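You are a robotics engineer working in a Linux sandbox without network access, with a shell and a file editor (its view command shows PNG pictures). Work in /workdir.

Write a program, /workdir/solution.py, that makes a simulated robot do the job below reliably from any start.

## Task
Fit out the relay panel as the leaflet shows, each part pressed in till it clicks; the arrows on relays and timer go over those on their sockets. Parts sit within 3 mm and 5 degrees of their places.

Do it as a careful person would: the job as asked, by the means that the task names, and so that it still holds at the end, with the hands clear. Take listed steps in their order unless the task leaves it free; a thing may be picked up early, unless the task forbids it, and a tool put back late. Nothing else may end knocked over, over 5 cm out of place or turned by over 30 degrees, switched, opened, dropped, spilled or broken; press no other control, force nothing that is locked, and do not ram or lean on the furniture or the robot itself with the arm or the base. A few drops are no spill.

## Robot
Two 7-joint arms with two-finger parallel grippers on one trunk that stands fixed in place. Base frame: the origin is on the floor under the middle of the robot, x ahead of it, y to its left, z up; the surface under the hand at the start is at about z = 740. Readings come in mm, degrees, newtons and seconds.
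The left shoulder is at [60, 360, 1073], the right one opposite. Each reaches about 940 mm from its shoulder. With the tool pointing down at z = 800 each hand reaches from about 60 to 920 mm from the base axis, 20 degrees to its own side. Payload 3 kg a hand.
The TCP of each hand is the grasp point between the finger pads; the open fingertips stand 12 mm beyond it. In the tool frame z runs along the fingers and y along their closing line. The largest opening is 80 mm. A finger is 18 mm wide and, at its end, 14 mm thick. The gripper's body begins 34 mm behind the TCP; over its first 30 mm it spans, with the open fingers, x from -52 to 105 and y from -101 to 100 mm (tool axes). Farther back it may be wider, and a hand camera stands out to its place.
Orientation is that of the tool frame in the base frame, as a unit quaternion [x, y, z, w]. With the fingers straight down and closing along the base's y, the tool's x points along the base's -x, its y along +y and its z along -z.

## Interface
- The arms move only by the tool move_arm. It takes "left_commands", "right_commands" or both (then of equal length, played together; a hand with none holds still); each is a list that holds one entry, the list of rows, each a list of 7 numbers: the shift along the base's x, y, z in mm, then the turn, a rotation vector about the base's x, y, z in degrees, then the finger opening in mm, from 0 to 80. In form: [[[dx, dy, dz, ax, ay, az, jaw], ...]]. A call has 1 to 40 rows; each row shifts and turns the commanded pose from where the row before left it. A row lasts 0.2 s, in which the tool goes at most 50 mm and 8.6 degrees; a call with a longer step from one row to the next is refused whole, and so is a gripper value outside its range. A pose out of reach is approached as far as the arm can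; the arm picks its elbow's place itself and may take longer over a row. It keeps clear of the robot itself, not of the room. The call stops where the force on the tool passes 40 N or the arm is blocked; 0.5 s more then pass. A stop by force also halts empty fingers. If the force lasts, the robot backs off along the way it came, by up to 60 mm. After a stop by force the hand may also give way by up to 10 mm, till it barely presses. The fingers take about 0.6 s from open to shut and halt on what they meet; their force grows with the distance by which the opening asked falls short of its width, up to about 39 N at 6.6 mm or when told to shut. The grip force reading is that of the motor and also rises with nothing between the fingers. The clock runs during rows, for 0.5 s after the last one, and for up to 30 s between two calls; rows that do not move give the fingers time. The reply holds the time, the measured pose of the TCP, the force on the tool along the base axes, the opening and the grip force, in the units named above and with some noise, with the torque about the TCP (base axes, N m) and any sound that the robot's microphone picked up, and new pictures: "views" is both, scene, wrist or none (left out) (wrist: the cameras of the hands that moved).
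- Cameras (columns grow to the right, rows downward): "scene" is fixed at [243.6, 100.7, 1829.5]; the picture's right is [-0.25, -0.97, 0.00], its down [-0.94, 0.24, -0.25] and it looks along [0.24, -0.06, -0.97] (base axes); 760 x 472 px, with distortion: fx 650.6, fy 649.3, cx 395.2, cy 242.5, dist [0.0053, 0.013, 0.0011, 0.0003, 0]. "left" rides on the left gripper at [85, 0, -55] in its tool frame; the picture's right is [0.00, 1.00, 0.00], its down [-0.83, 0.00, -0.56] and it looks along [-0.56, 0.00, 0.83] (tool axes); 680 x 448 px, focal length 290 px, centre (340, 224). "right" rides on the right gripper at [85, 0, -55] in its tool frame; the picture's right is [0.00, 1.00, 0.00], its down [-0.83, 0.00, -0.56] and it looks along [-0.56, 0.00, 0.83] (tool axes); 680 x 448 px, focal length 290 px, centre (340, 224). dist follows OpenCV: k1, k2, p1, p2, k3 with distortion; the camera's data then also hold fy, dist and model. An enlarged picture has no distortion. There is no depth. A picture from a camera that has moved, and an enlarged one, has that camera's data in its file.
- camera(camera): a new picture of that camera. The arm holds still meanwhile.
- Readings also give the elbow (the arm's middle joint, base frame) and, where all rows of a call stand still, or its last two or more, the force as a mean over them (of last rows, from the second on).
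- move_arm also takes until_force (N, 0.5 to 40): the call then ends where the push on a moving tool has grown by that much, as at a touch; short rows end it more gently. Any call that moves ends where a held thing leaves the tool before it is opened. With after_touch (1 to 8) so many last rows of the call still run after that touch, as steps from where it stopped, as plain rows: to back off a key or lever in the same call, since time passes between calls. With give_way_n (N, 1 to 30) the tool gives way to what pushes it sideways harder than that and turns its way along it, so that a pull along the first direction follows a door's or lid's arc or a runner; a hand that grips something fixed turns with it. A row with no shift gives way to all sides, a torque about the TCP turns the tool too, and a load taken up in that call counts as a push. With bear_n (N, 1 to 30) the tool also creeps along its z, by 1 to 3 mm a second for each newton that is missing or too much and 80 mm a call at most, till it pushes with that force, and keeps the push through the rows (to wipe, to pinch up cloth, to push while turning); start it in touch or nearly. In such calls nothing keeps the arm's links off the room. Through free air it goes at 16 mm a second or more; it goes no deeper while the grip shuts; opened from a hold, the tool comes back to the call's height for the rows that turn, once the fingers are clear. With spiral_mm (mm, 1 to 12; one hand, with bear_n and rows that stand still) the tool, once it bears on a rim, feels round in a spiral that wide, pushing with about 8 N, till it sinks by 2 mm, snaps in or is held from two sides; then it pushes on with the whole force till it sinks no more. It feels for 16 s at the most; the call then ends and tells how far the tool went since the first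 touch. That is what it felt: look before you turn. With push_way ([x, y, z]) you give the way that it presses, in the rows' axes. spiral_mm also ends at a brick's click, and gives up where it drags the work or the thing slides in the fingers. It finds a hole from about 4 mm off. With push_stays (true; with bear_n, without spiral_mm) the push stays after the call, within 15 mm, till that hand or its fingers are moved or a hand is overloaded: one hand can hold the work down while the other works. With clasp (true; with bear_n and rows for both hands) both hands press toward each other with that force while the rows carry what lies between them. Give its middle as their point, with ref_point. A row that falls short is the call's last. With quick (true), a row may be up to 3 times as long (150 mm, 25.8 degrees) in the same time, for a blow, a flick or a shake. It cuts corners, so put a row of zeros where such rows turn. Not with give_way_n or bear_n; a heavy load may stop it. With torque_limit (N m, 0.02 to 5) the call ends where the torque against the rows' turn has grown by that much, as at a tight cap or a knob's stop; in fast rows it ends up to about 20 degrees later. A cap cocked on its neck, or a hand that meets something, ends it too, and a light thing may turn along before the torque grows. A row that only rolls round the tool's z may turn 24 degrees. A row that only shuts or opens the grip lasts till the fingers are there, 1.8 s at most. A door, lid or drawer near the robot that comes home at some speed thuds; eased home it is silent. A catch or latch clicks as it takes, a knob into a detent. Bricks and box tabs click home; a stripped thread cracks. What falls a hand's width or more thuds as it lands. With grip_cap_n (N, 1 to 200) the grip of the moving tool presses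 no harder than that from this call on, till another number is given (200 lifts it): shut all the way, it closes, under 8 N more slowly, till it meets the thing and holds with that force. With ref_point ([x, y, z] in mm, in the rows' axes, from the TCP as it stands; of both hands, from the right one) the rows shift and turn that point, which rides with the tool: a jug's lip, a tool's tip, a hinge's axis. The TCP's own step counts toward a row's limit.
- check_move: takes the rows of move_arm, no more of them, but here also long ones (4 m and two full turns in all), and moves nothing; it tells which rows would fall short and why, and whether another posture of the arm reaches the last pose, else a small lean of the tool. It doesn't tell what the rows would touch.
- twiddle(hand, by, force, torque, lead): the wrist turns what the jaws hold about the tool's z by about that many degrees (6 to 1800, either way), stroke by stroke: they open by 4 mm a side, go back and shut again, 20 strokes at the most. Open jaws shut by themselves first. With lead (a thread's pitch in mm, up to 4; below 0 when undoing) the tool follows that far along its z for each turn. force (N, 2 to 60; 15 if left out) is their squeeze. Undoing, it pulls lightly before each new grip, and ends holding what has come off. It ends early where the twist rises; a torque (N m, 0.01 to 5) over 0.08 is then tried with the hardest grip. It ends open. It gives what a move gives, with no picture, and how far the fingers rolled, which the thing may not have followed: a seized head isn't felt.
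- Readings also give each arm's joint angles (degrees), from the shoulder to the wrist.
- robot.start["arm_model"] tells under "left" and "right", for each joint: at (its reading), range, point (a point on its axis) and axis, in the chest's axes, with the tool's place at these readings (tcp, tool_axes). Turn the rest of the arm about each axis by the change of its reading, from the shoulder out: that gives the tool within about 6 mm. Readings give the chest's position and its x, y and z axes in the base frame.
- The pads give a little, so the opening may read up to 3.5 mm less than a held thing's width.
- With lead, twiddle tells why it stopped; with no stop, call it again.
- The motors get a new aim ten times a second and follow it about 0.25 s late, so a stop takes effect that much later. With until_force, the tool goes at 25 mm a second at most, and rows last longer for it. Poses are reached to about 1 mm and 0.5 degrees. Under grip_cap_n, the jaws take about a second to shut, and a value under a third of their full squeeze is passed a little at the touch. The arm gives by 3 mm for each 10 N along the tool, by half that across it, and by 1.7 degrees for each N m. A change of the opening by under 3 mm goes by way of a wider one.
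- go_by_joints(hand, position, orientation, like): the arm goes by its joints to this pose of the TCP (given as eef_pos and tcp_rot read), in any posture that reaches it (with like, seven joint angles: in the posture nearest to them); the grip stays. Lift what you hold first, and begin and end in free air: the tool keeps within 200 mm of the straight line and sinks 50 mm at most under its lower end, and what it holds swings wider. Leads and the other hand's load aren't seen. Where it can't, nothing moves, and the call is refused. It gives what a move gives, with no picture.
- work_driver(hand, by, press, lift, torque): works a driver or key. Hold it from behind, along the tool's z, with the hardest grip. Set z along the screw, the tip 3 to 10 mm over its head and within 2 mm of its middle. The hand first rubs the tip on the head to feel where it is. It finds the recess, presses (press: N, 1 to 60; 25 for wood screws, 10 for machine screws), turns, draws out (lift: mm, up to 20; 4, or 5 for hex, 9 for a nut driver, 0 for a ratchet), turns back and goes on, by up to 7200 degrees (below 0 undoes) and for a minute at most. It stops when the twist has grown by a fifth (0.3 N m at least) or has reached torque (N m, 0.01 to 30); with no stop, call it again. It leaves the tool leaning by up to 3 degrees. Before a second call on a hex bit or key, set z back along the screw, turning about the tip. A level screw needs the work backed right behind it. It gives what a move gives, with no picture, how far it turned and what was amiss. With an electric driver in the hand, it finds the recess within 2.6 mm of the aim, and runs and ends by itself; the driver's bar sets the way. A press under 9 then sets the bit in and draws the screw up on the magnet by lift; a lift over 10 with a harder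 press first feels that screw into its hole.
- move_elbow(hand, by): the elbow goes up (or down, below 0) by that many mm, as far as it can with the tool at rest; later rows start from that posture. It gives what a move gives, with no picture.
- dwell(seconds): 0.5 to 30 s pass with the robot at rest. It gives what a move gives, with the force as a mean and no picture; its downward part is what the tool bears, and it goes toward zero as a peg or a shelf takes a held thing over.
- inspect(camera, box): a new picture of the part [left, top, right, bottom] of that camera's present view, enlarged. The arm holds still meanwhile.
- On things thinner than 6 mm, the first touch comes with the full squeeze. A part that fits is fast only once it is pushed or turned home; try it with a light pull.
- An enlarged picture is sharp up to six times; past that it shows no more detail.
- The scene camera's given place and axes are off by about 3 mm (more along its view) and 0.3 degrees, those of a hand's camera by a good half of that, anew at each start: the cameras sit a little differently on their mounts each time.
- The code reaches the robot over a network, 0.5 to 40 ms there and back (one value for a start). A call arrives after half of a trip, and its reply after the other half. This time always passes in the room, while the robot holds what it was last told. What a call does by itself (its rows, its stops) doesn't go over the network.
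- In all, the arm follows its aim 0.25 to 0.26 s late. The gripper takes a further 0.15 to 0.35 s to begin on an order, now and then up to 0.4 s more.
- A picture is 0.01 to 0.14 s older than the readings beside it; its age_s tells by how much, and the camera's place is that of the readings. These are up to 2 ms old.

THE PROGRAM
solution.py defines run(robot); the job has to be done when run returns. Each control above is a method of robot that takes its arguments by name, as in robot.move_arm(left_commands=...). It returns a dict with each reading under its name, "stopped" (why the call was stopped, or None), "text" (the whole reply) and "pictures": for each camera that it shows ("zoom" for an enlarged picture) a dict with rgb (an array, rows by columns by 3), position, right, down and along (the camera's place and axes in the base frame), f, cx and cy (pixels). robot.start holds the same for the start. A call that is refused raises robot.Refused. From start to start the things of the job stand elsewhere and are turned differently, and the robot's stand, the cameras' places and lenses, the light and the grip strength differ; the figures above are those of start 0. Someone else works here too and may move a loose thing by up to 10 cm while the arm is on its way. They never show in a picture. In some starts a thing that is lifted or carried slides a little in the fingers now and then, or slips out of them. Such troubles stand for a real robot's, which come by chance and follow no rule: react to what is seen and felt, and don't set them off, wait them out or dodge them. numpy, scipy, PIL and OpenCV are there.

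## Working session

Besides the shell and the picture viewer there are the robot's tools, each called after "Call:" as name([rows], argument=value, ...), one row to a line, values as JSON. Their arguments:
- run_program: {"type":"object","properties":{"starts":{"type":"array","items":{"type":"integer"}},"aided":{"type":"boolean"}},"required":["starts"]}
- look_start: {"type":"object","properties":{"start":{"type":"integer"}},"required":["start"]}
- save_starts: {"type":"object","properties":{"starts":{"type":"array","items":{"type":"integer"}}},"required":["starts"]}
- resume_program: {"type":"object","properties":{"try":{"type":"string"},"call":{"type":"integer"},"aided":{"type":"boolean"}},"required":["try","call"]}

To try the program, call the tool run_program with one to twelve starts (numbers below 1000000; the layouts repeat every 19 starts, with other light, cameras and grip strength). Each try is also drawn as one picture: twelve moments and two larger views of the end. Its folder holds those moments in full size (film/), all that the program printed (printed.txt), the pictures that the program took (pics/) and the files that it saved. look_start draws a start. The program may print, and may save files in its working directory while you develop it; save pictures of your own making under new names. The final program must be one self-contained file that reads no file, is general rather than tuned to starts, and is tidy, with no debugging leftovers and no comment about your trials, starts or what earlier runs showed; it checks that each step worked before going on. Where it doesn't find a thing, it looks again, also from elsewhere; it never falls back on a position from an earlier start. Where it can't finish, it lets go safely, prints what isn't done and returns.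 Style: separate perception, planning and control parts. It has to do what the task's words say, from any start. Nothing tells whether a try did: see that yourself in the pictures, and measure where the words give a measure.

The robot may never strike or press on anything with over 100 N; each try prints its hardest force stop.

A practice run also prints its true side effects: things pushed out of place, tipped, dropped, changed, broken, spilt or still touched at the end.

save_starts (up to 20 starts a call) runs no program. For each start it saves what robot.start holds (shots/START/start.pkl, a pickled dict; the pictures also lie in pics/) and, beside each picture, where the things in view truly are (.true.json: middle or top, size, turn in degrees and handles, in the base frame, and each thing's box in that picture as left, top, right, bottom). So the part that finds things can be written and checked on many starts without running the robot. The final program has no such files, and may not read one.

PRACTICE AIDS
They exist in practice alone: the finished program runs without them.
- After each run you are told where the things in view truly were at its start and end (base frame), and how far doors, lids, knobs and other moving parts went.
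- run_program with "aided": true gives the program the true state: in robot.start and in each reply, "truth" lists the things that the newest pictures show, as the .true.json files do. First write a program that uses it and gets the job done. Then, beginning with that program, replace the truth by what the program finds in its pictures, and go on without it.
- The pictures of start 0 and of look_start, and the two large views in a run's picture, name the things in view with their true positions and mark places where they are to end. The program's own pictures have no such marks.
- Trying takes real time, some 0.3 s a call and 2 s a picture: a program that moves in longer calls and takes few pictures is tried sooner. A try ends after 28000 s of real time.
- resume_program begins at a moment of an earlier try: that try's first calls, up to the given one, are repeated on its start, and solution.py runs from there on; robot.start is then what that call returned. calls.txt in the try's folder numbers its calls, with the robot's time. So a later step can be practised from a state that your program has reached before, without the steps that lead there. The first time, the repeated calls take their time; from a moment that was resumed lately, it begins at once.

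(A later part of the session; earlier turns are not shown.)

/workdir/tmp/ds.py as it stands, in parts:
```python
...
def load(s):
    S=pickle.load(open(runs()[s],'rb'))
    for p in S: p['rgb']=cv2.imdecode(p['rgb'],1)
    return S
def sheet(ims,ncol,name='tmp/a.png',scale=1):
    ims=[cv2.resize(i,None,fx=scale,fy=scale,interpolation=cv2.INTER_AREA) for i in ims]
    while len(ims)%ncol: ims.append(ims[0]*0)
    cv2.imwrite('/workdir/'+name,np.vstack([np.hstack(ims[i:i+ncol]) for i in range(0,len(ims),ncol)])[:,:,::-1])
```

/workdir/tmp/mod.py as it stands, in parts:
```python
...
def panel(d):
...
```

```bash
cd /workdir; cat src/p3c_edges.py src/p4_kinematics.py; cat tmp/mod.py tmp/ds.py
```

```text
# ======================================================================================
# Perception: fine poses from edges
# ======================================================================================

class EdgeMatch:
    """The edges that a view shows near those of a shape at a given pose."""

    CANDIDATES = 4

    def __init__(self, view, shape, pose, reach, others=()):
        self.view = view
        index = np.flatnonzero(shape.seen_from(carry(inverse(pose), view.eye)))
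        points = carry(pose, shape.points[index])
        usable = view.contains(view.project(points)[0], 4) & ~view.blocked(points, others)
        self.index, points = index[usable], points[usable]
        self.points = shape.points[self.index]
        self.pixels, depth = view.project(points)
        self.scale = view.focal / depth
        tangents = view.project(points + shape.tangents[self.index] @ pose[:3, :3].T)[0] - self.pixels
        self.across = unit(tangents) @ [[0, 1], [-1, 0]]
        self.weights = shape.weights[self.index] * np.linalg.norm(tangents, axis=1) / self.scale
        self.offsets = self.strengths = np.zeros((len(points), self.CANDIDATES))
        if len(points):
            self.search(int(np.ceil(reach * np.median(self.scale))) + 3, shape.edge[self.index])

    def search(self, half, edge):
        """Keeps the strongest steps of colour on a line across each sample."""
        line = self.pixels[:, None] + np.arange(-half, half + 1)[:, None] * self.across[:, None]
        profile = sample(self.view.shades, line[..., 0], line[..., 1])
        slope = profile[:, 2:] - profile[:, :-2]
        same_edge = (edge[1:] == edge[:-1])[:, None, None]
        previous = np.r_[slope[:1], np.where(same_edge, slope[:-1], slope[1:])]
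        following = np.r_[np.where(same_edge, slope[1:], slope[:-1]), slope[-1:]]
        step = np.linalg.norm(0.5 * slope + 0.25 * (previous + following), axis=2)
        before, middle, after = step[:, :-2], step[:, 1:-1], step[:, 2:]
        peaks = np.where((middle > before) & (middle >= after), middle, 0)
        places = np.arange(2 - half, half - 1) + 0.5 * (after - before) / np.maximum(
            2 * middle - before - after, 1e-6) * (peaks > 0)
        best = np.argsort(-peaks, axis=1)[:, :self.CANDIDATES]
        peaks = np.take_along_axis(peaks, best, 1)
        self.offsets = np.take_along_axis(places, best, 1)
        self.strengths = peaks ** 2 / (peaks ** 2 + 0.1 ** 2)

    def displacement(self, pose):
        """How far, in pixels, the samples lie across their edges with the shape at this pose."""
        return np.sum((self.view.project(carry(pose, self.points))[0] - self.pixels) * self.across, 1)

    def pull(self, displacement, width):
        """The shift in mm that the picture asks of each sample, and how well it is supported."""
        misses = self.offsets - displacement[:, None]
        spread = np.maximum(width * self.scale, 0.8)[:, None]
        affinity = self.strengths * np.exp(-0.5 * (misses / spread) ** 2)
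        total = affinity.sum(axis=1)
        return (affinity * misses).sum(axis=1) / (total + 1e-9) / self.scale, total / (total + 0.25)


def align(matches, arrange, stiffness, widths, slack=None):
    """Finds the parameters for which the edges agree; arrange(parameters) gives the shape's pose.

    Each parameter is drawn toward slack (zero if left out) with its stiffness.
    """
    count = len(stiffness)
    slack = np.zeros(count) if slack is None else slack
    columns = []
    for nudge in 0.05 * np.eye(count):
        pose = arrange(nudge)
        columns.append([match.displacement(pose) / 0.05 for match in matches])
    jacobians = [np.stack(column, 1) for column in zip(*columns)]
    parameters = np.zeros(count)
    for width in np.repeat(widths, 3):
        normal, right = np.diag(stiffness), stiffness * (slack - parameters)
        for match, jacobian in zip(matches, jacobians):
            wanted, support = match.pull(jacobian @ parameters, width)
            metric = jacobian / match.scale[:, None]
            weighted = metric * (support * match.weights)[:, None]
            normal, right = normal + weighted.T @ metric, right + weighted.T @ wanted
        parameters = parameters + np.linalg.solve(normal, right)
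    return parameters


def edge_support(matches, pose, width=0.4):
    """The share of the shape's visible edges that the pictures confirm."""
    found = sum(np.sum(m.pull(m.displacement(pose), width)[1] * m.weights) for m in matches)
    return found / (0.8 * sum(m.weights.sum() for m in matches) + 1.0)


FREE = np.eye(6)
ON_TABLE = FREE[[0, 1, 5]]


def fit_edges(views, shape, pose, reach=3.0, freedom=FREE, others=(), stiffness=0.02):
    """Refines a pose along the given steps (rows of freedom). Gives it and its edge support."""
    start = pose
    while True:
        matches = [EdgeMatch(view, shape, pose, 1.5 * reach, others) for view in views]
        widths = np.maximum(reach * np.array([0.6, 0.42, 0.3]), 0.25)
        slack = np.linalg.pinv(freedom.T) @ step_between(pose, start)
        change = align(matches, lambda p, pose=pose: stepped(pose, p @ freedom),
                       np.full(len(freedom), stiffness), widths, slack)
        pose = stepped(pose, change @ freedom)
        if reach < 1.0:
            return pose, edge_support(matches, pose)
        reach *= 0.5


def fit_mount(views, shape, pose, others=()):
    """Finds how the camera sits on its mount from views of a shape that lies flat."""
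    mount = np.eye(4)
    for reach in (5.0, 3.0, 1.5, 0.8):
        def arrange(parameters, mount=mount, pose=pose):
            for view in views:
                view.pose = view.nominal @ stepped(mount, parameters[:6])
            return stepped(pose, parameters[6:] @ FREE[[0, 1, 2, 5]])

        matches = [EdgeMatch(view, shape, arrange(np.zeros(10)), 1.5 * reach, others) for view in views]
        slack = np.r_[step_between(mount, np.eye(4)), np.zeros(4)]
        change = align(matches, arrange, np.array([0.3] * 3 + [30.0] * 3 + [0.01] * 4),
                       np.maximum(reach * np.array([0.6, 0.42, 0.3]), 0.25), slack)
        mount, pose = stepped(mount, change[:6]), arrange(change)
    return mount, pose, edge_support(matches, pose)
# ======================================================================================
# Planning: what an arm can reach
# ======================================================================================

DOWN = turn(Y, 180)
UPPER_ARM, FOREARM, FOREARM_CRANK = 326.6, 392.8, 12.1
WRIST_OFFSET, WRIST_TO_TCP = 88.0, 207.0
SPAN_RANGE = (222.0, 708.0)
ROLL_RANGE = (-209.0, 119.0)
ROW_SHIFT, ROW_TURN = 46.0, 8.2


def tool_pose(position, yaw=0.0, tilt=0.0):
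    """Fingers down; at yaw 0 the camera is on the robot's side, and tilt raises it."""
    return shift(*position) @ turn(Z, yaw) @ turn(Y, tilt) @ DOWN


class Reach:
    """Closed-form model of one arm with its elbow up."""

    def __init__(self, side, shoulder):
        self.sign = 1 if side == "right" else -1
        self.shoulder = np.asarray(shoulder, float)

    def posture(self, tool):
        """Wrist centre, its distance from the shoulder, the wrist's bend and its roll."""
        along = tool[:3, 2]
        knuckle = tool[:3, 3] - WRIST_TO_TCP * along
        forearm = unit(knuckle - self.shoulder) * [1, 1, 0] - 0.7 * Z
        for _ in range(4):
            outward = unit(forearm - along * (forearm @ along))
            wrist = knuckle - WRIST_OFFSET * outward
            span = np.linalg.norm(wrist - self.shoulder)
            line = (wrist - self.shoulder) / span
            cosine = (span ** 2 + FOREARM ** 2 - UPPER_ARM ** 2) / (2 * span * FOREARM)
            dip = np.arccos(np.clip(cosine, -1, 1)) + np.radians(FOREARM_CRANK)
            forearm = line * np.cos(dip) + unit(line * line[2] - Z) * np.sin(dip)
        roll = self.sign * heading([-outward @ tool[:3, 0], outward @ tool[:3, 1]])
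        middle = np.mean(ROLL_RANGE)
        return wrist, span, angle_between(forearm, along), middle + wrap(roll - middle)

    def margin(self, tool):
        """Room left to the nearest limit, roughly in mm or degrees; below 0 is out of reach."""
        wrist, span, bend, roll = self.posture(tool)
        sideways = abs(heading(wrist - self.shoulder))
        return min(span - SPAN_RANGE[0], SPAN_RANGE[1] - span, 2 * (bend - 8), 150 - bend,
                   roll - ROLL_RANGE[0] - 14, ROLL_RANGE[1] - 14 - roll, 78 - sideways)

    def yaw_and_lean(self, tool):
        """The tool's yaw, unwound as the wrist's roll demands, and its lean as a rotation vector."""
        rotation = Rotation.from_matrix((tool @ DOWN)[:3, :3])
        _, _, z, w = rotation.as_quat()
        yaw = 2 * heading([w, z])
        lean = (Rotation.from_rotvec(-yaw * Z, degrees=True) * rotation).as_rotvec(degrees=True)
        expected = heading(tool[:3, 3] - self.shoulder) - self.sign * self.posture(tool)[3]
        return expected + wrap(yaw - expected), lean

    def line(self, start, end, eased=False):
        """Poses a row apart on the straight way from start (left out) to end."""
        (yaw_a, lean_a), (yaw_b, lean_b) = self.yaw_and_lean(start), self.yaw_and_lean(end)
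        travel = end[:3, 3] - start[:3, 3]
        swing = np.hypot(yaw_b - yaw_a, np.linalg.norm(lean_b - lean_a))
        rows = max(np.linalg.norm(travel) / ROW_SHIFT, swing / ROW_TURN)
        weights = np.ones(max(1, int(np.ceil(rows))))
        if eased and rows > 0.3:
            weights = np.r_[0.4, weights, 0.4, 0.1]
        return [shift(*(start[:3, 3] + s * travel)) @ turn(Z, yaw_a + s * (yaw_b - yaw_a))
                @ turn(lean_a + s * (lean_b - lean_a)) @ DOWN
                for s in np.cumsum(weights) / weights.sum()]
import sys; sys.path.insert(0,'/workdir/tmp')
from ds import *
for f in ('p0_head','p1_geometry','p2a_shapes','p3a_view','p3c_edges'): exec(open(f'/workdir/src/{f}.py').read())
def panel(d):
    P=[Prism(rectangle(145,75,3),0,d['pz']),Prism(rectangle(d['bx'],d['by'],2),d['pz'],d['bz'],shift(d['fx'])),Prism(rectangle(d['ux'],d['uy'],1),d['bz'],d['uz'],shift(d['fx']))]
    for x in(d['s1'],d['s2']):
        for y in(-d['sy'],d['sy']):
            P+=[centred(d['sbx'],d['sby'],(d['pz'],d['sbz']),x,y),Prism(circle(d['sr']),d['sbz'],d['sz'],shift(x,y))]
            P+=[mark(circle(d['hr'],8),shift(x,y,d['sz'])@turn(Z,22.5+45*k)@shift(d['hR'])) for k in range(8)]
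            P+=[mark(rectangle(d['tx'],d['ty']),shift(x+k*d['tp'],y+s*d['tY'],d['tz'])) for k in(-1.5,-.5,.5,1.5) for s in(-1,1)]
    for y,hx,fx in((d['hy'],d['gx'],d['gfx']),(-d['hy'],d['ox'],d['ofx'])):
        P+=[centred(fx,d['hfy'],(d['pz'],d['hfz']),d['hx'],y+d['hfo']),Prism(keyed(hx,-d['hf'],d['hb'],d['hc']),d['hfz'],d['hz'],shift(d['hx'],y))]
    for y in(-d['fy'],0,d['fy']):
        for s in(-1,1):
            x=d['fx']+s*d['cx']
            P+=[centred(d['cw'],d['ct'],(d['uz'],d['cz']),x,y+k*d['cy']) for k in(-1,1)]
            P+=[centred(d['ct'],d['ew'],(d['uz'],d['ez']),d['fx']+s*d['ex'],y)]
    return P
PD=dict(pz=8,bx=38.5,by=53,bz=13.5,fx=-97,ux=34.5,uy=49.5,uz=20,s1=-10,s2=54,sy=34,sbx=23,sby=27.5,sbz=16,sr=16,sz=30,hr=1.8,hR=8.75,tx=4,ty=4,tp=11,tY=23,tz=17.5,hy=30,gx=16.5,gfx=22.5,ox=13,ofx=19,hfy=8,hfz=11,hx=116,hfo=0,hf=7,hb=7,hc=4,hz=23,fy=33,cx=20.5,cw=5,ct=.8,cz=38,cy=9,ew=5,ez=35,ex=27.5)
def tpose(t,z=None):
    c=list(t['centre']); 
    if z is not None: c[2]=z
    return shift(*c)@turn(Z,t['yaw'])
def draw(view,shape,pose,col=(255,0,255),im=None):
    im=view.rgb.astype(np.uint8).copy() if im is None else im
    m=EdgeMatch(view,shape,pose,1)
    for p,a,s in zip(m.pixels,m.across,m.scale):
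        t=np.array([a[1],-a[0]])*s*.4
        cv2.line(im,tuple(((p-t)*16).astype(int)),tuple(((p+t)*16).astype(int)),col,1,cv2.LINE_AA,4)
    return im
def resampled(shape,prisms):
    # same sample layout, new dimensions
    e=np.concatenate([p.edges for p in prisms]); cnt=np.bincount(shape.edge); fr=np.concatenate([(np.arange(n)+.5)/n for n in cnt])
    return e[shape.edge,0]+fr[:,None]*(e[shape.edge,1]-e[shape.edge,0])
def fit_dims(build,d,cases,keys,width,spacing=2.,nuis=None):
    # cases: (views,pose,freedom); returns new dims, with the poses as nuisance parameters
    sh=Shape(build(d),spacing); dP=[(resampled(sh,build({**d,k:d[k]+.05}))-sh.points) for k in keys]
    n=len(keys); N=np.eye(n)*.5; b=np.zeros(n)
    for views,pose,free in cases:
        m_=n+len(free); A=np.eye(m_)*1e-3; r=np.zeros(m_)
        for v in views:
            m=EdgeMatch(v,sh,pose,3*width); 
            if not len(m.index): continue
            base=m.points; J=[]
            for q in dP: m.points=base+q[m.index]; J.append(m.displacement(pose)/.05)
            m.points=base
            for f in free: J.append(m.displacement(stepped(pose,f*.05))/.05)
            J=np.stack(J,1)/m.scale[:,None]; w,s=m.pull(np.zeros(len(J)),width); W=J*(s*m.weights)[:,None]; A+=W.T@J; r+=W.T@w
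        K=A[:n,n:]@np.linalg.inv(A[n:,n:]); N+=A[:n,:n]-K@A[n:,:n]; b+=r[:n]-K@r[n:]
    x=np.linalg.solve(N,b)
    return {**d,**{k:d[k]+1.5*xx for k,xx in zip(keys,x)}}
import pickle,cv2,glob,re,numpy as np
def runs():
    return {int(re.search(r'start(\d+)',f).group(1)):f for f in sorted(glob.glob('/workdir/runs/0[01][0-9]_start*/shots.pkl')) if 7<=int(f.split('/')[-2][:3])<=10}
def load(s):
    S=pickle.load(open(runs()[s],'rb'))
    for p in S: p['rgb']=cv2.imdecode(p['rgb'],1)
    return S
def sheet(ims,ncol,name='tmp/a.png',scale=1):
    ims=[cv2.resize(i,None,fx=scale,fy=scale,interpolation=cv2.INTER_AREA) for i in ims]
    while len(ims)%ncol: ims.append(ims[0]*0)
    cv2.imwrite('/workdir/'+name,np.vstack([np.hstack(ims[i:i+ncol]) for i in range(0,len(ims),ncol)])[:,:,::-1])
```

```bash
cd /workdir; cat devlib.py solution.py tmp/cal.py tmp/mm.py tmp/dump.py; python3 -c "
import pickle; print({k:round(v,1) for k,v in pickle.load(open('tmp/panel.pkl','rb')).items()})"; ls start0/pics shots/0
```

```text
import pickle,cv2,numpy as np,time
for f in ('p0_head','p1_geometry','p4_kinematics'): exec(open(f'/workdir/src/{f}.py').read())
MOUNT=np.eye(4); MOUNT[:3,:3]=np.array([[0,1,0],[-.8267,0,-.5626],[-.5626,0,.8267]]).T; MOUNT[:3,3]=85,0,-55
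class D:
    def __init__(s,robot):
        s.r=robot; s.st=robot.start; s.reach={'left':Reach('left',[60,360,1073]),'right':Reach('right',[60,-360,1073])}
        s.aim={h:s.pose(h) for h in s.reach}; s.shots=[]; s.jaw={h:80 for h in s.reach}; s.truth={}
    def pose(s,h):
        T=shift(*s.st[h+'_eef_pos']); T[:3,:3]=Rotation.from_quat(s.st[h+'_tcp_rot']).as_matrix(); return T
    def go(s,h,*Ts):
        rows=[]
        for T in Ts:
            for P in s.reach[h].line(s.aim[h],T,True):
                rows.append([*map(float,step_between(s.aim[h],P)),s.jaw[h]]); s.aim[h]=P
        rows.append([0]*6+[s.jaw[h]])
        for i in range(0,len(rows),40): s.st=s.r.move_arm(**{h+'_commands':[rows[i:i+40]]})
        if gap_between(s.pose(h),s.aim[h])[0]>5 or gap_between(s.pose(h),s.aim[h])[1]>3 or s.st['stopped']:
            print('SHORT',h,np.round(s.aim[h][:3,3]),np.round(s.reach[h].posture(s.aim[h])[1:]),s.st[h+'_joint angles'],[l for l in s.st['text'].split('\n') if 'row' in l]); s.aim[h]=s.pose(h)
    def shot(s,h,tag,point=None,size=None):
        if point is None: r=s.r.camera(camera=h); pic=r['pictures'][h]
        else:
            q=carry(inverse(s.pose(h)@MOUNT),point); u,v=340+290*q[0]/q[2],224+290*q[1]/q[2]
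            hh=np.clip(290*size/q[2]/2,224/6,224); hw=hh*680/448
            u=np.clip(u,hw,680-hw); v=np.clip(v,hh,448-hh)
            r=s.r.inspect(camera=h,box=[float(u-hw),float(v-hh),float(u+hw),float(v+hh)]); pic=r['pictures']['zoom']
        pic=dict(pic); pic['rgb']=cv2.imencode('.png',pic['rgb'])[1]; pic.update(tag=tag,hand=h,tool=s.pose(h),opening=s.st[h+'_width'],truth=r.get('truth'))
        s.shots.append(pic); return pic
    def save(s): pickle.dump(s.shots,open('shots.pkl','wb'))
import sys; sys.path.insert(0,'/workdir')
from devlib import *
def run(robot):
    d=D(robot); t0=time.time()
    park={'left':tool_pose([380,520,1040]),'right':tool_pose([380,-520,1040])}
    for h in park:
        p=d.pose(h); d.go(h,shift(0,0,max(0,1040-p[2,3]))@p,park[h])
    for h,sg in(('left',1),('right',-1)):
        for x,y in [(400,400),(400,130),(620,130),(620,400)]:
            d.go(h,tool_pose([x,y*sg,1040],0,12)); d.shot(h,'survey')
        d.go(h,park[h])
    things={}
    for p in d.shots:
        for k,t in enumerate(p['truth']): things[(t['name'],tuple(t['centre']))]=t
    things=list(things.values())
    panel=[t for t in things if t['name']=='relay panel'][0]; c=np.array(panel['centre'],float)
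    for h,sg in(('left',1),('right',-1)):
        az=heading(c-d.reach[h].shoulder)
        for yaw,tilt,dist in [(-70,0,250),(0,25,210),(0,-12,300),(80,0,210),(140,0,250)]:
            T=tool_pose([0,0,0],az-sg*yaw,tilt); cam=T@MOUNT
            T=shift(*(c-dist*(cam[:3,2]+.1*cam[:3,1]*-1)-cam[:3,3]))@T
            if d.reach[h].margin(T)<0: print('skip',yaw); continue
            d.go(h,T); d.shot(h,'calib',c,220)
        for t in sorted(things,key=lambda t:t['centre'][1]*sg):
            if 'panel' in t['name'] or 'board' in t['name']: continue
            p=np.array(t['centre'],float)
            if (p[1]>30)!=(h=='left'): continue
            az=heading(p-d.reach[h].shoulder); n=0
            for back,side,up in [(90,110,200),(40,0,200),(90,-110,200),(160,0,200),(110,0,200),(20,100,200),(20,-100,200)]:
                T=tool_pose(carry(shift(*p)@turn(Z,az),[85-back,side,up-55]),az)
                if d.reach[h].margin(T)<0 or n>=3: continue
                d.go(h,T); s=d.shot(h,'close',p,max(t['size'])*1.2+40); s['thing']=t; n+=1
            if n<3: print('few',t['name'],n)
        d.go(h,shift(0,0,1040-d.aim[h][2,3])@d.aim[h],park[h])
    d.shots[0]['things']=things
    d.save(); print('real',round(time.time()-t0),len(things))
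exec(open('/workdir/tmp/mod.py').read())
import time
d=dict(PD); data=[]
for s in (0,3,14,23,24,27):
    S=load(s); t=[t for t in S[0]['things'] if t['name']=='relay panel'][0]
    for h in('left','right'): data.append([s,h,[View(p,80) for p in S if p['tag']=='calib' and p['hand']==h],tpose(t,740),tpose(t,740)])
for it,w in enumerate([.8,.6,.5,.4,.3,.3]):
    sh=Shape(panel(d),3)
    for c in data:
        if it in(0,3,5):
            t0=time.time(); m,c[3],q=fit_mount(c[2],sh,c[3])
            if it==5: print(c[0],c[1],np.round(step_between(np.eye(4),m),2),np.round(step_between(c[4],c[3])[[0,1,2,5]],2),round(q,2),round(time.time()-t0,1))
    for k in range(2): d=fit_dims(panel,d,[(c[2],c[3],FREE) for c in data],[k for k in d if k!='pz'],w,3)
print({k:round(float(v),1) for k,v in d.items()})
pickle.dump(d,open('tmp/panel.pkl','wb'))
sheet([draw(v,sh,data[7][3]) for v in data[7][2][:4]],2)
import pickle,cv2,numpy as np,sys
S=pickle.load(open(sys.argv[1],'rb'))
idx=eval(sys.argv[2]); ncol=int(sys.argv[3]); sz=int(sys.argv[4])
ims=[]
for i in idx:
    im=S[i]['rgb'][:,:,::-1]; w=im.shape[1]; h=im.shape[0]
    im=im[:,(w-h)//2:(w+h)//2] if len(sys.argv)<6 else im
    im=cv2.resize(im,(sz*im.shape[1]//im.shape[0],sz),interpolation=cv2.INTER_AREA).copy(); cv2.putText(im,str(i),(5,18),0,0.6,(0,0,255),2); ims.append(im)
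while len(ims)%ncol: ims.append(ims[0]*0)
cv2.imwrite('tmp/a.png',np.vstack([np.hstack(ims[i:i+ncol]) for i in range(0,len(ims),ncol)]))
import json,pickle,glob
import numpy as np
for s in range(19):
    t=json.load(open(f'shots/{s}/pics/000_scene.true.json'))
    print('== ',s)
    for th in t['things']:
        print('  ',th['name'].ljust(22),th['centre'],th['size'],'yaw',th['yaw'],'tilt',th['tilt'],th['foot_top_z'], {k:v for k,v in th.items() if k not in('name','centre','size','yaw','tilt','foot_top_z','box')} or '')
d=pickle.load(open('shots/0/start.pkl','rb'))
for k,v in d.items():
    if k!='pictures': print(k,v)
for k,v in d['pictures'].items(): print(k,{a:(b if a!='rgb' else b.shape) for a,b in v.items()})
{'pz': 8, 'bx': np.float64(37.7), 'by': np.float64(52.7), 'bz': np.float64(14.0), 'fx': np.float64(-96.1), 'ux': np.float64(33.5), 'uy': np.float64(48.4), 'uz': np.float64(19.6), 's1': np.float64(-10.0), 's2': np.float64(54.2), 'sy': np.float64(34.1), 'sbx': np.float64(22.8), 'sby': np.float64(28.0), 'sbz': np.float64(15.3), 'sr': np.float64(15.9), 'sz': np.float64(28.7), 'hr': np.float64(1.8), 'hR': np.float64(8.8), 'tx': np.float64(4.0), 'ty': np.float64(4.2), 'tp': np.float64(11.0), 'tY': np.float64(22.6), 'tz': np.float64(16.6), 'hy': np.float64(30.2), 'gx': np.float64(16.8), 'gfx': np.float64(22.5), 'ox': np.float64(13.0), 'ofx': np.float64(18.7), 'hfy': np.float64(8.3), 'hfz': np.float64(8.6), 'hx': np.float64(116.8), 'hfo': np.float64(-0.0), 'hf': np.float64(6.5), 'hb': np.float64(6.7), 'hc': np.float64(4.4), 'hz': np.float64(20.4), 'fy': np.float64(33.1), 'cx': np.float64(20.0), 'cw': np.float64(4.6), 'ct': np.float64(1.1), 'cz': np.float64(37.8), 'cy': np.float64(9.1), 'ew': np.float64(4.7), 'ez': np.float64(36.0), 'ex': np.float64(27.6)}
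shots/0:
pics
start.pkl

start0/pics:
000_left.json
000_left.png
000_right.json
000_right.png
000_scene.json
000_scene.png
```

View /workdir/start0/pics/000_scene.png

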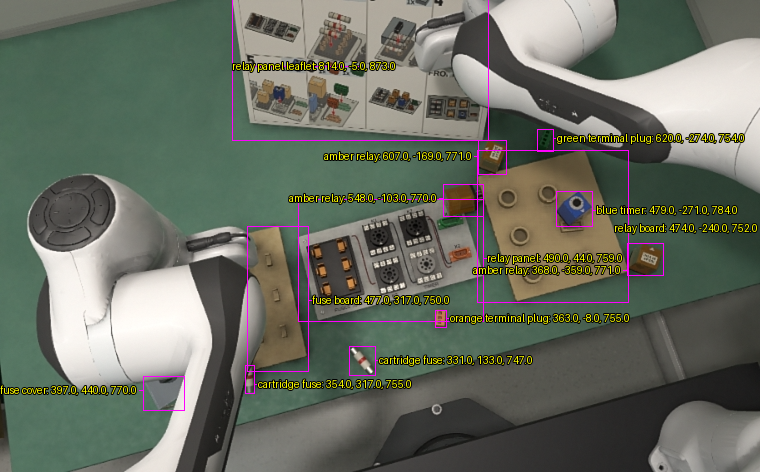

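```bash
cd /workdir; cat > tmp/v1.py <<'E'
import sys; sys.path.insert(0,'tmp')
from ds import *
S=load(0)
sv=[p['rgb'] for p in S if p['tag']=='survey']
sheet(sv,3,'tmp/a.png',0.8)
cl=[p for p in S if p['tag']=='close']
sheet([p['rgb'][:,116:564] for p in cl],6,'tmp/b.png',0.6)
for t in S[0]['things']: print(t)
E
python3 tmp/v1.py
```

```text
{'name': 'relay panel', 'centre': [490.0, 44.0, 759.0], 'size': [290.0, 150.0, 38.0], 'yaw': -90.0, 'tilt': 0, 'foot_top_z': [740.0, 778.0]}
{'name': 'cartridge fuse', 'centre': [557.0, 284.0, 757.0], 'size': [51.0, 14.0, 14.0], 'yaw': 103.0, 'tilt': 0, 'foot_top_z': [750.0, 764.0]}
{'name': 'cartridge fuse', 'centre': [354.0, 317.0, 755.0], 'size': [51.0, 14.0, 14.0], 'yaw': -11.0, 'tilt': 19, 'foot_top_z': [739.0, 770.0]}
{'name': 'cartridge fuse', 'centre': [331.0, 133.0, 747.0], 'size': [51.0, 14.0, 14.0], 'yaw': -155.0, 'tilt': 0, 'foot_top_z': [740.0, 754.0]}
{'name': 'fuse cover', 'centre': [397.0, 440.0, 770.0], 'size': [74.0, 104.0, 51.0], 'yaw': 107.0, 'tilt': 8, 'foot_top_z': [740.0, 801.0]}
{'name': 'amber relay', 'centre': [548.0, -103.0, 770.0], 'size': [34.0, 34.0, 63.0], 'yaw': 175.0, 'tilt': 89, 'foot_top_z': [746.0, 794.0]}
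{'name': 'amber relay', 'centre': [607.0, -169.0, 771.0], 'size': [34.0, 34.0, 63.0], 'yaw': 143.0, 'tilt': 0, 'foot_top_z': [740.0, 803.0]}
{'name': 'amber relay', 'centre': [368.0, -359.0, 771.0], 'size': [34.0, 34.0, 63.0], 'yaw': 53.0, 'tilt': 0, 'foot_top_z': [740.0, 803.0]}
{'name': 'blue timer', 'centre': [479.0, -271.0, 784.0], 'size': [34.0, 34.0, 67.0], 'yaw': -69.0, 'tilt': 0, 'foot_top_z': [750.0, 817.0]}
{'name': 'green terminal plug', 'centre': [620.0, -274.0, 754.0], 'size': [32.0, 15.0, 29.0], 'yaw': -38.0, 'tilt': 0, 'foot_top_z': [740.0, 769.0]}
{'name': 'orange terminal plug', 'centre': [363.0, -8.0, 755.0], 'size': [25.0, 15.0, 29.0], 'yaw': -20.0, 'tilt': 0, 'foot_top_z': [740.0, 769.0]}
{'name': 'fuse board', 'centre': [477.0, 317.0, 750.0], 'size': [200.0, 230.0, 21.0], 'yaw': -91.0, 'tilt': 0, 'foot_top_z': [740.0, 761.0]}
{'name': 'relay board', 'centre': [474.0, -240.0, 752.0], 'size': [200.0, 230.0, 24.0], 'yaw': -90.0, 'tilt': 0, 'foot_top_z': [740.0, 764.0]}
{'name': 'relay panel leaflet', 'centre': [814.0, -5.0, 873.0], 'size': [420.0, 193.0, 265.0], 'yaw': -110.0, 'tilt': 0, 'foot_top_z': [740.0, 1005.0]}
```

View /workdir/tmp/a.png

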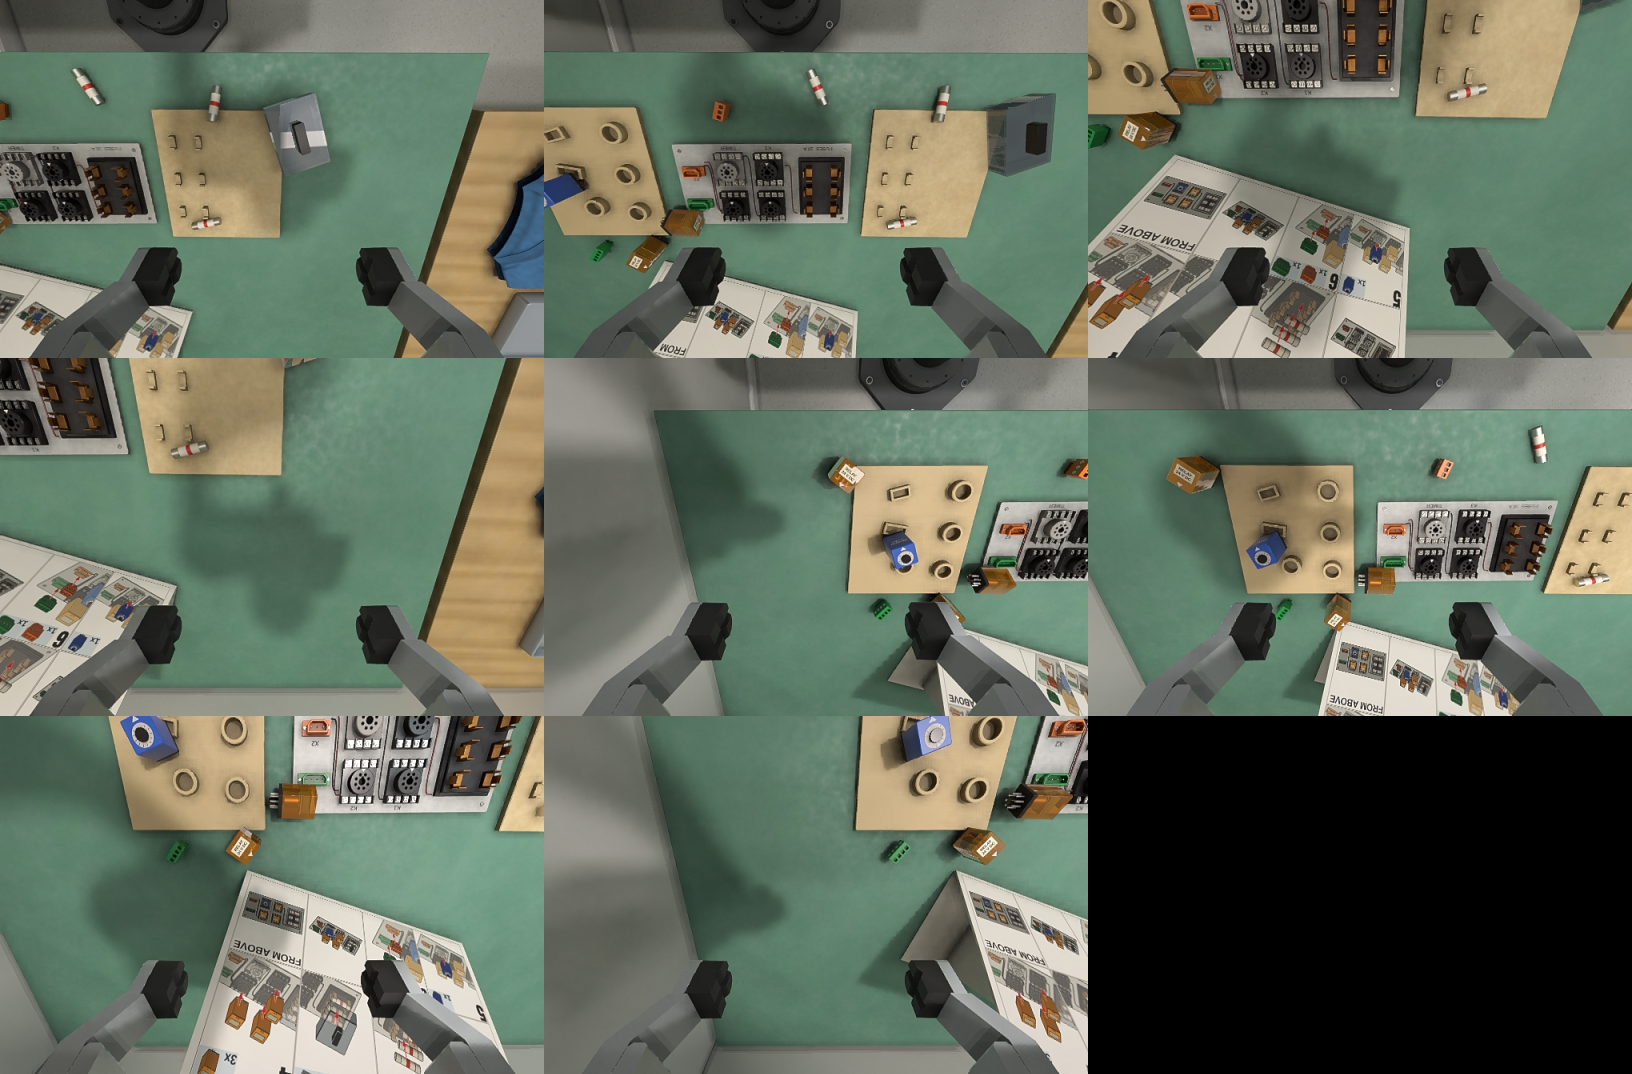

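View /workdir/tmp/b.png

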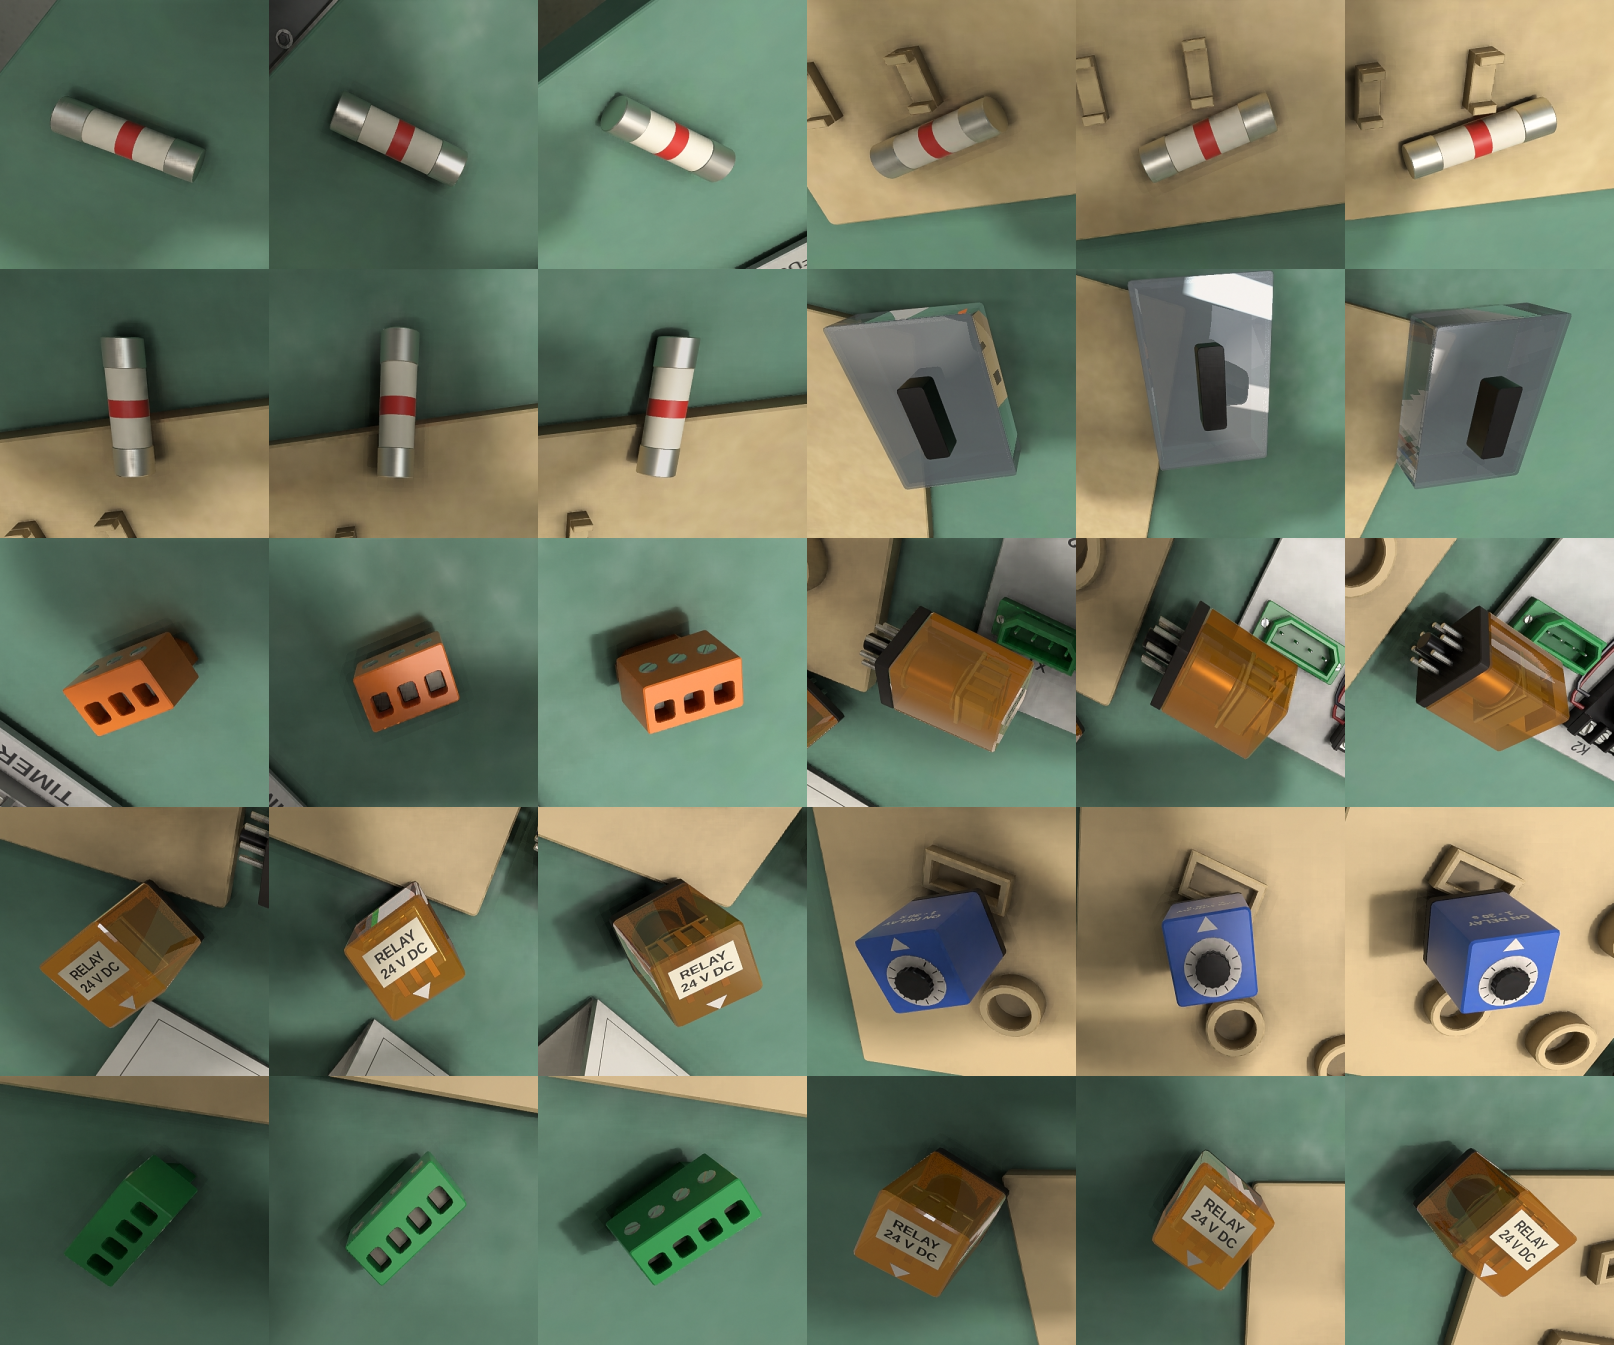

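```bash
cd /workdir; cat > tmp/dump2.py <<'E'
import json,sys
ab={'relay panel':'P','cartridge fuse':'f','fuse cover':'C','amber relay':'R','blue timer':'T','green terminal plug':'g','orange terminal plug':'o','fuse board':'FB','relay board':'RB','relay panel leaflet':'L'}
for s in (map(int,sys.argv[1:]) if len(sys.argv)>1 else range(19)):
    seen={}
    for c in('scene','left','right'):
        for th in json.load(open(f'shots/{s}/pics/000_{c}.true.json'))['things']: seen[(th['name'],tuple(th['centre']))]=th
    print(s,' '.join(f"{ab[t['name']]}({t['centre'][0]:.0f},{t['centre'][1]:.0f},{t['centre'][2]-740:.0f};{t['yaw']:.0f}"+(f";T{t['tilt']}" if t['tilt'] else '')+')' for t in seen.values()))
E
python3 tmp/dump2.py
sed -i 's/park={.*/park={"left":tool_pose([400,390,1100]),"right":tool_pose([400,-390,1100])}/; s/\[(400,400),(400,130),(620,130),(620,400)\]/[(400,340),(400,115),(620,115),(620,340)]/; s/y\*sg,1040/y*sg,1050/' solution.py; grep -n park solution.py | head -3
```

```text
0 P(490,44,19;-90) f(557,284,17;103) f(354,317,15;-11;T19) f(331,133,7;-155) C(397,440,30;107;T8) R(548,-103,30;175;T89) R(607,-169,31;143) R(368,-359,31;53) T(479,-271,44;-69) g(620,-274,14;-38) o(363,-8,15;-20) L(814,-5,133;-110) FB(477,317,10;-91) RB(474,-240,12;-90)
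1 P(528,-87,19;-4) f(421,117,17;22) f(676,93,7;-156;T22) f(491,103,17;98) C(607,197,35;-95) R(543,-283,41;159) R(388,-409,31;-87) R(358,-289,17;-109;T90) T(641,-429,44;59) g(488,-404,17;-122;T90) o(435,-229,14;54) FB(526,176,10;-86) RB(531,-380,12;-89)
2 P(654,90,19;-90) f(465,203,7;-57) f(540,110,7;174) f(732,455,17;-137) C(575,338,35;100) R(488,-313,31;-139) R(769,62,31;-93) R(476,54,31;7) T(768,-76,34;-149) g(711,-258,24;-112) o(570,-270,24;-163) FB(646,387,10;-88) RB(606,-194,12;-86)
3 P(604,-60,19;-90) f(427,97,7;-32) f(564,176,17;-46;T45) f(468,-104,7;-15) C(489,314,32;-37;T10) R(715,-109,31;-164) R(420,-34,31;-130) R(472,-161,31;-101) T(733,-261,34;136) g(417,-146,14;-153) o(474,-209,14;135) FB(594,244,10;-85) RB(536,-365,12;-82) L(864,38,133;-86)
4 P(533,-64,19;-85) f(652,93,7;-65) f(726,150,17;-112) f(641,352,7;169) C(686,258,35;140) R(658,-62,31;-28) R(781,-237,31;90) R(605,-454,31;125) T(738,-167,17;95;T90) g(758,-69,14;137) o(792,-323,7;-90;T90) FB(624,220,10;-90) RB(624,-340,12;-90) L(918,-16,133;-88)
5 P(515,43,19;-92) f(550,301,17;117) f(387,197,7;14;T112) f(606,236,7;61) C(525,437,33;-108;T9) R(632,-147,31;-141) R(382,-235,41;58) R(338,-79,17;35;T90) T(325,-12,34;-168) g(461,-374,7;-161;T90) o(545,-327,24;43) RB(474,-240,12;-90) FB(474,320,10;-90) L(778,-7,133;-89)
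6 P(497,91,19;-164) f(620,261,7;108) f(334,265,7;124;T22) f(419,273,17;-173) C(352,375,35;77;T9) R(567,-92,17;163;T90) R(557,-334,41;-53) R(350,-118,31;0) T(532,-64,34;-119) g(520,-204,24;-48) o(571,-204,24;129) FB(474,320,10;-90) RB(474,-240,12;-90) L(818,54,133;-97)
7 P(670,-21,19;-101) f(687,251,17;-79) f(466,9,7;128) f(452,131,7;162) C(546,348,35;-119) R(413,-234,31;-19) R(483,-123,31;-34) R(759,-256,17;-101;T90) T(526,-398,44;42) g(633,-392,24;164) o(432,-174,15;-106) RB(580,-313,12;-88) FB(600,285,10;-91)
8 P(607,48,19;-89) f(727,102,7;12) f(654,376,17;-65) f(500,250,17;125;T45) C(463,414,33;-95;T7) R(590,-327,41;4) R(462,-62,31;10) R(490,-8,31;-69) g(694,-289,24;114) o(413,-28,15;138) FB(580,340,10;-87) RB(608,-260,12;-104) L(916,-34,133;-87)
9 P(632,44,19;-99) f(504,72,7;-94) f(508,399,17;-102) f(687,314,17;95) C(600,441,33;37;T7) R(591,-261,34;177;T90) R(581,-328,41;152) R(493,-299,41;108) T(727,-227,34;-141) g(436,-20,14;169) o(440,-334,15;-103) RB(574,-240,12;-90) FB(574,320,10;-90) L(876,42,133;-91)
10 P(634,-15,19;-89) f(765,88,7;125) f(460,74,7;54) f(582,190,17;103) C(764,233,32;-23;T7) R(641,-388,41;66) R(779,-221,31;84) R(526,-348,41;122) T(751,-304,34;-26) g(502,-68,14;-50) o(479,-324,15;96) FB(617,275,10;-88) RB(624,-290,12;-90)
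11 P(640,-99,19;-88) f(486,51,7;-100;T83) f(783,-74,7;159) f(717,238,17;-83) C(549,225,35;67) R(512,-156,17;136;T90) R(602,-510,31;138) R(487,-259,17;61;T90) T(459,-328,34;141) g(779,-381,14;53) o(461,-397,15;-145) FB(624,170,10;-90) RB(623,-384,12;-89)
12 P(510,84,19;-88) f(327,257,7;-114;T45) f(331,98,7;140) f(390,181,7;-47) C(494,398,35;-170) R(642,-150,17;-110;T90) R(311,176,31;178) R(404,-310,31;149) T(477,-274,44;-144) g(369,-59,14;153) o(607,-220,15;-122) RB(474,-190,12;-90) FB(441,387,10;-79) L(812,19,133;-81)
13 P(608,26,19;11) f(428,201,7;-18) f(410,90,7;-146) f(537,370,17;-6) C(654,379,35;-5) R(410,-157,31;78) R(432,-274,31;-86) R(591,-374,41;-40) T(716,-277,34;-172) g(665,-170,7;-172;T90) o(460,-124,15;-72) RB(574,-290,12;-90) FB(602,279,10;-87) L(912,-64,133;-89)
14 P(665,-91,19;173) f(743,60,7;179) f(532,87,7;125;T68) f(530,172,7;-108) C(729,212,35;-80) R(795,-281,31;76) R(635,-382,41;70) R(511,-288,31;23) T(779,-411,44;-85) g(603,-254,14;-124) o(507,-399,15;-81) FB(674,170,10;-90) RB(674,-390,12;-90)
15 P(551,-14,19;-87) f(313,126,7;-102) f(333,221,7;129) f(595,253,17;79) C(411,375,31;108;T8) R(335,-279,31;-116) R(360,-84,31;157) R(303,-201,31;97) T(389,-8,34;-106) g(532,-364,24;5) o(499,-421,7;55;T90) FB(505,270,10;-88) L(765,-28,133;-94) RB(462,-291,12;-92)
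16 P(517,-99,19;-83) f(673,112,7;114) f(383,69,7;119) f(444,258,17;81) C(571,286,33;69;T9) R(360,-292,31;-46) R(366,-438,31;-160) R(533,-293,41;-34) T(637,-335,44;65) g(510,-519,7;16;T90) o(548,-465,24;-54) RB(524,-390,12;-90) FB(524,170,10;-90) L(851,11,133;-89)
17 P(548,36,19;161) f(372,252,7;80) f(609,240,17;-133) f(484,389,13;81;T14) C(564,362,35;-24) R(542,-176,31;-110) R(431,-143,31;99) R(384,-352,31;7) T(595,-347,44;102) g(659,-122,14;77) o(524,-121,15;21) FB(524,270,10;-90) RB(533,-297,12;-93)
18 P(639,-125,19;-88) f(616,143,17;31;T22) f(513,-29,7;-78) f(775,93,7;-56) C(568,267,35;-120) R(767,-81,31;54) R(623,-408,37;90;T90) R(489,-111,31;82) T(477,-293,34;165) g(757,-422,14;116) o(472,-482,14;122) FB(606,191,10;-90) RB(624,-390,12;-90)
5:    park={"left":tool_pose([400,390,1100]),"right":tool_pose([400,-390,1100])}
6:    for h in park:
7:        p=d.pose(h); d.go(h,shift(0,0,max(0,1040-p[2,3]))@p,park[h])
```

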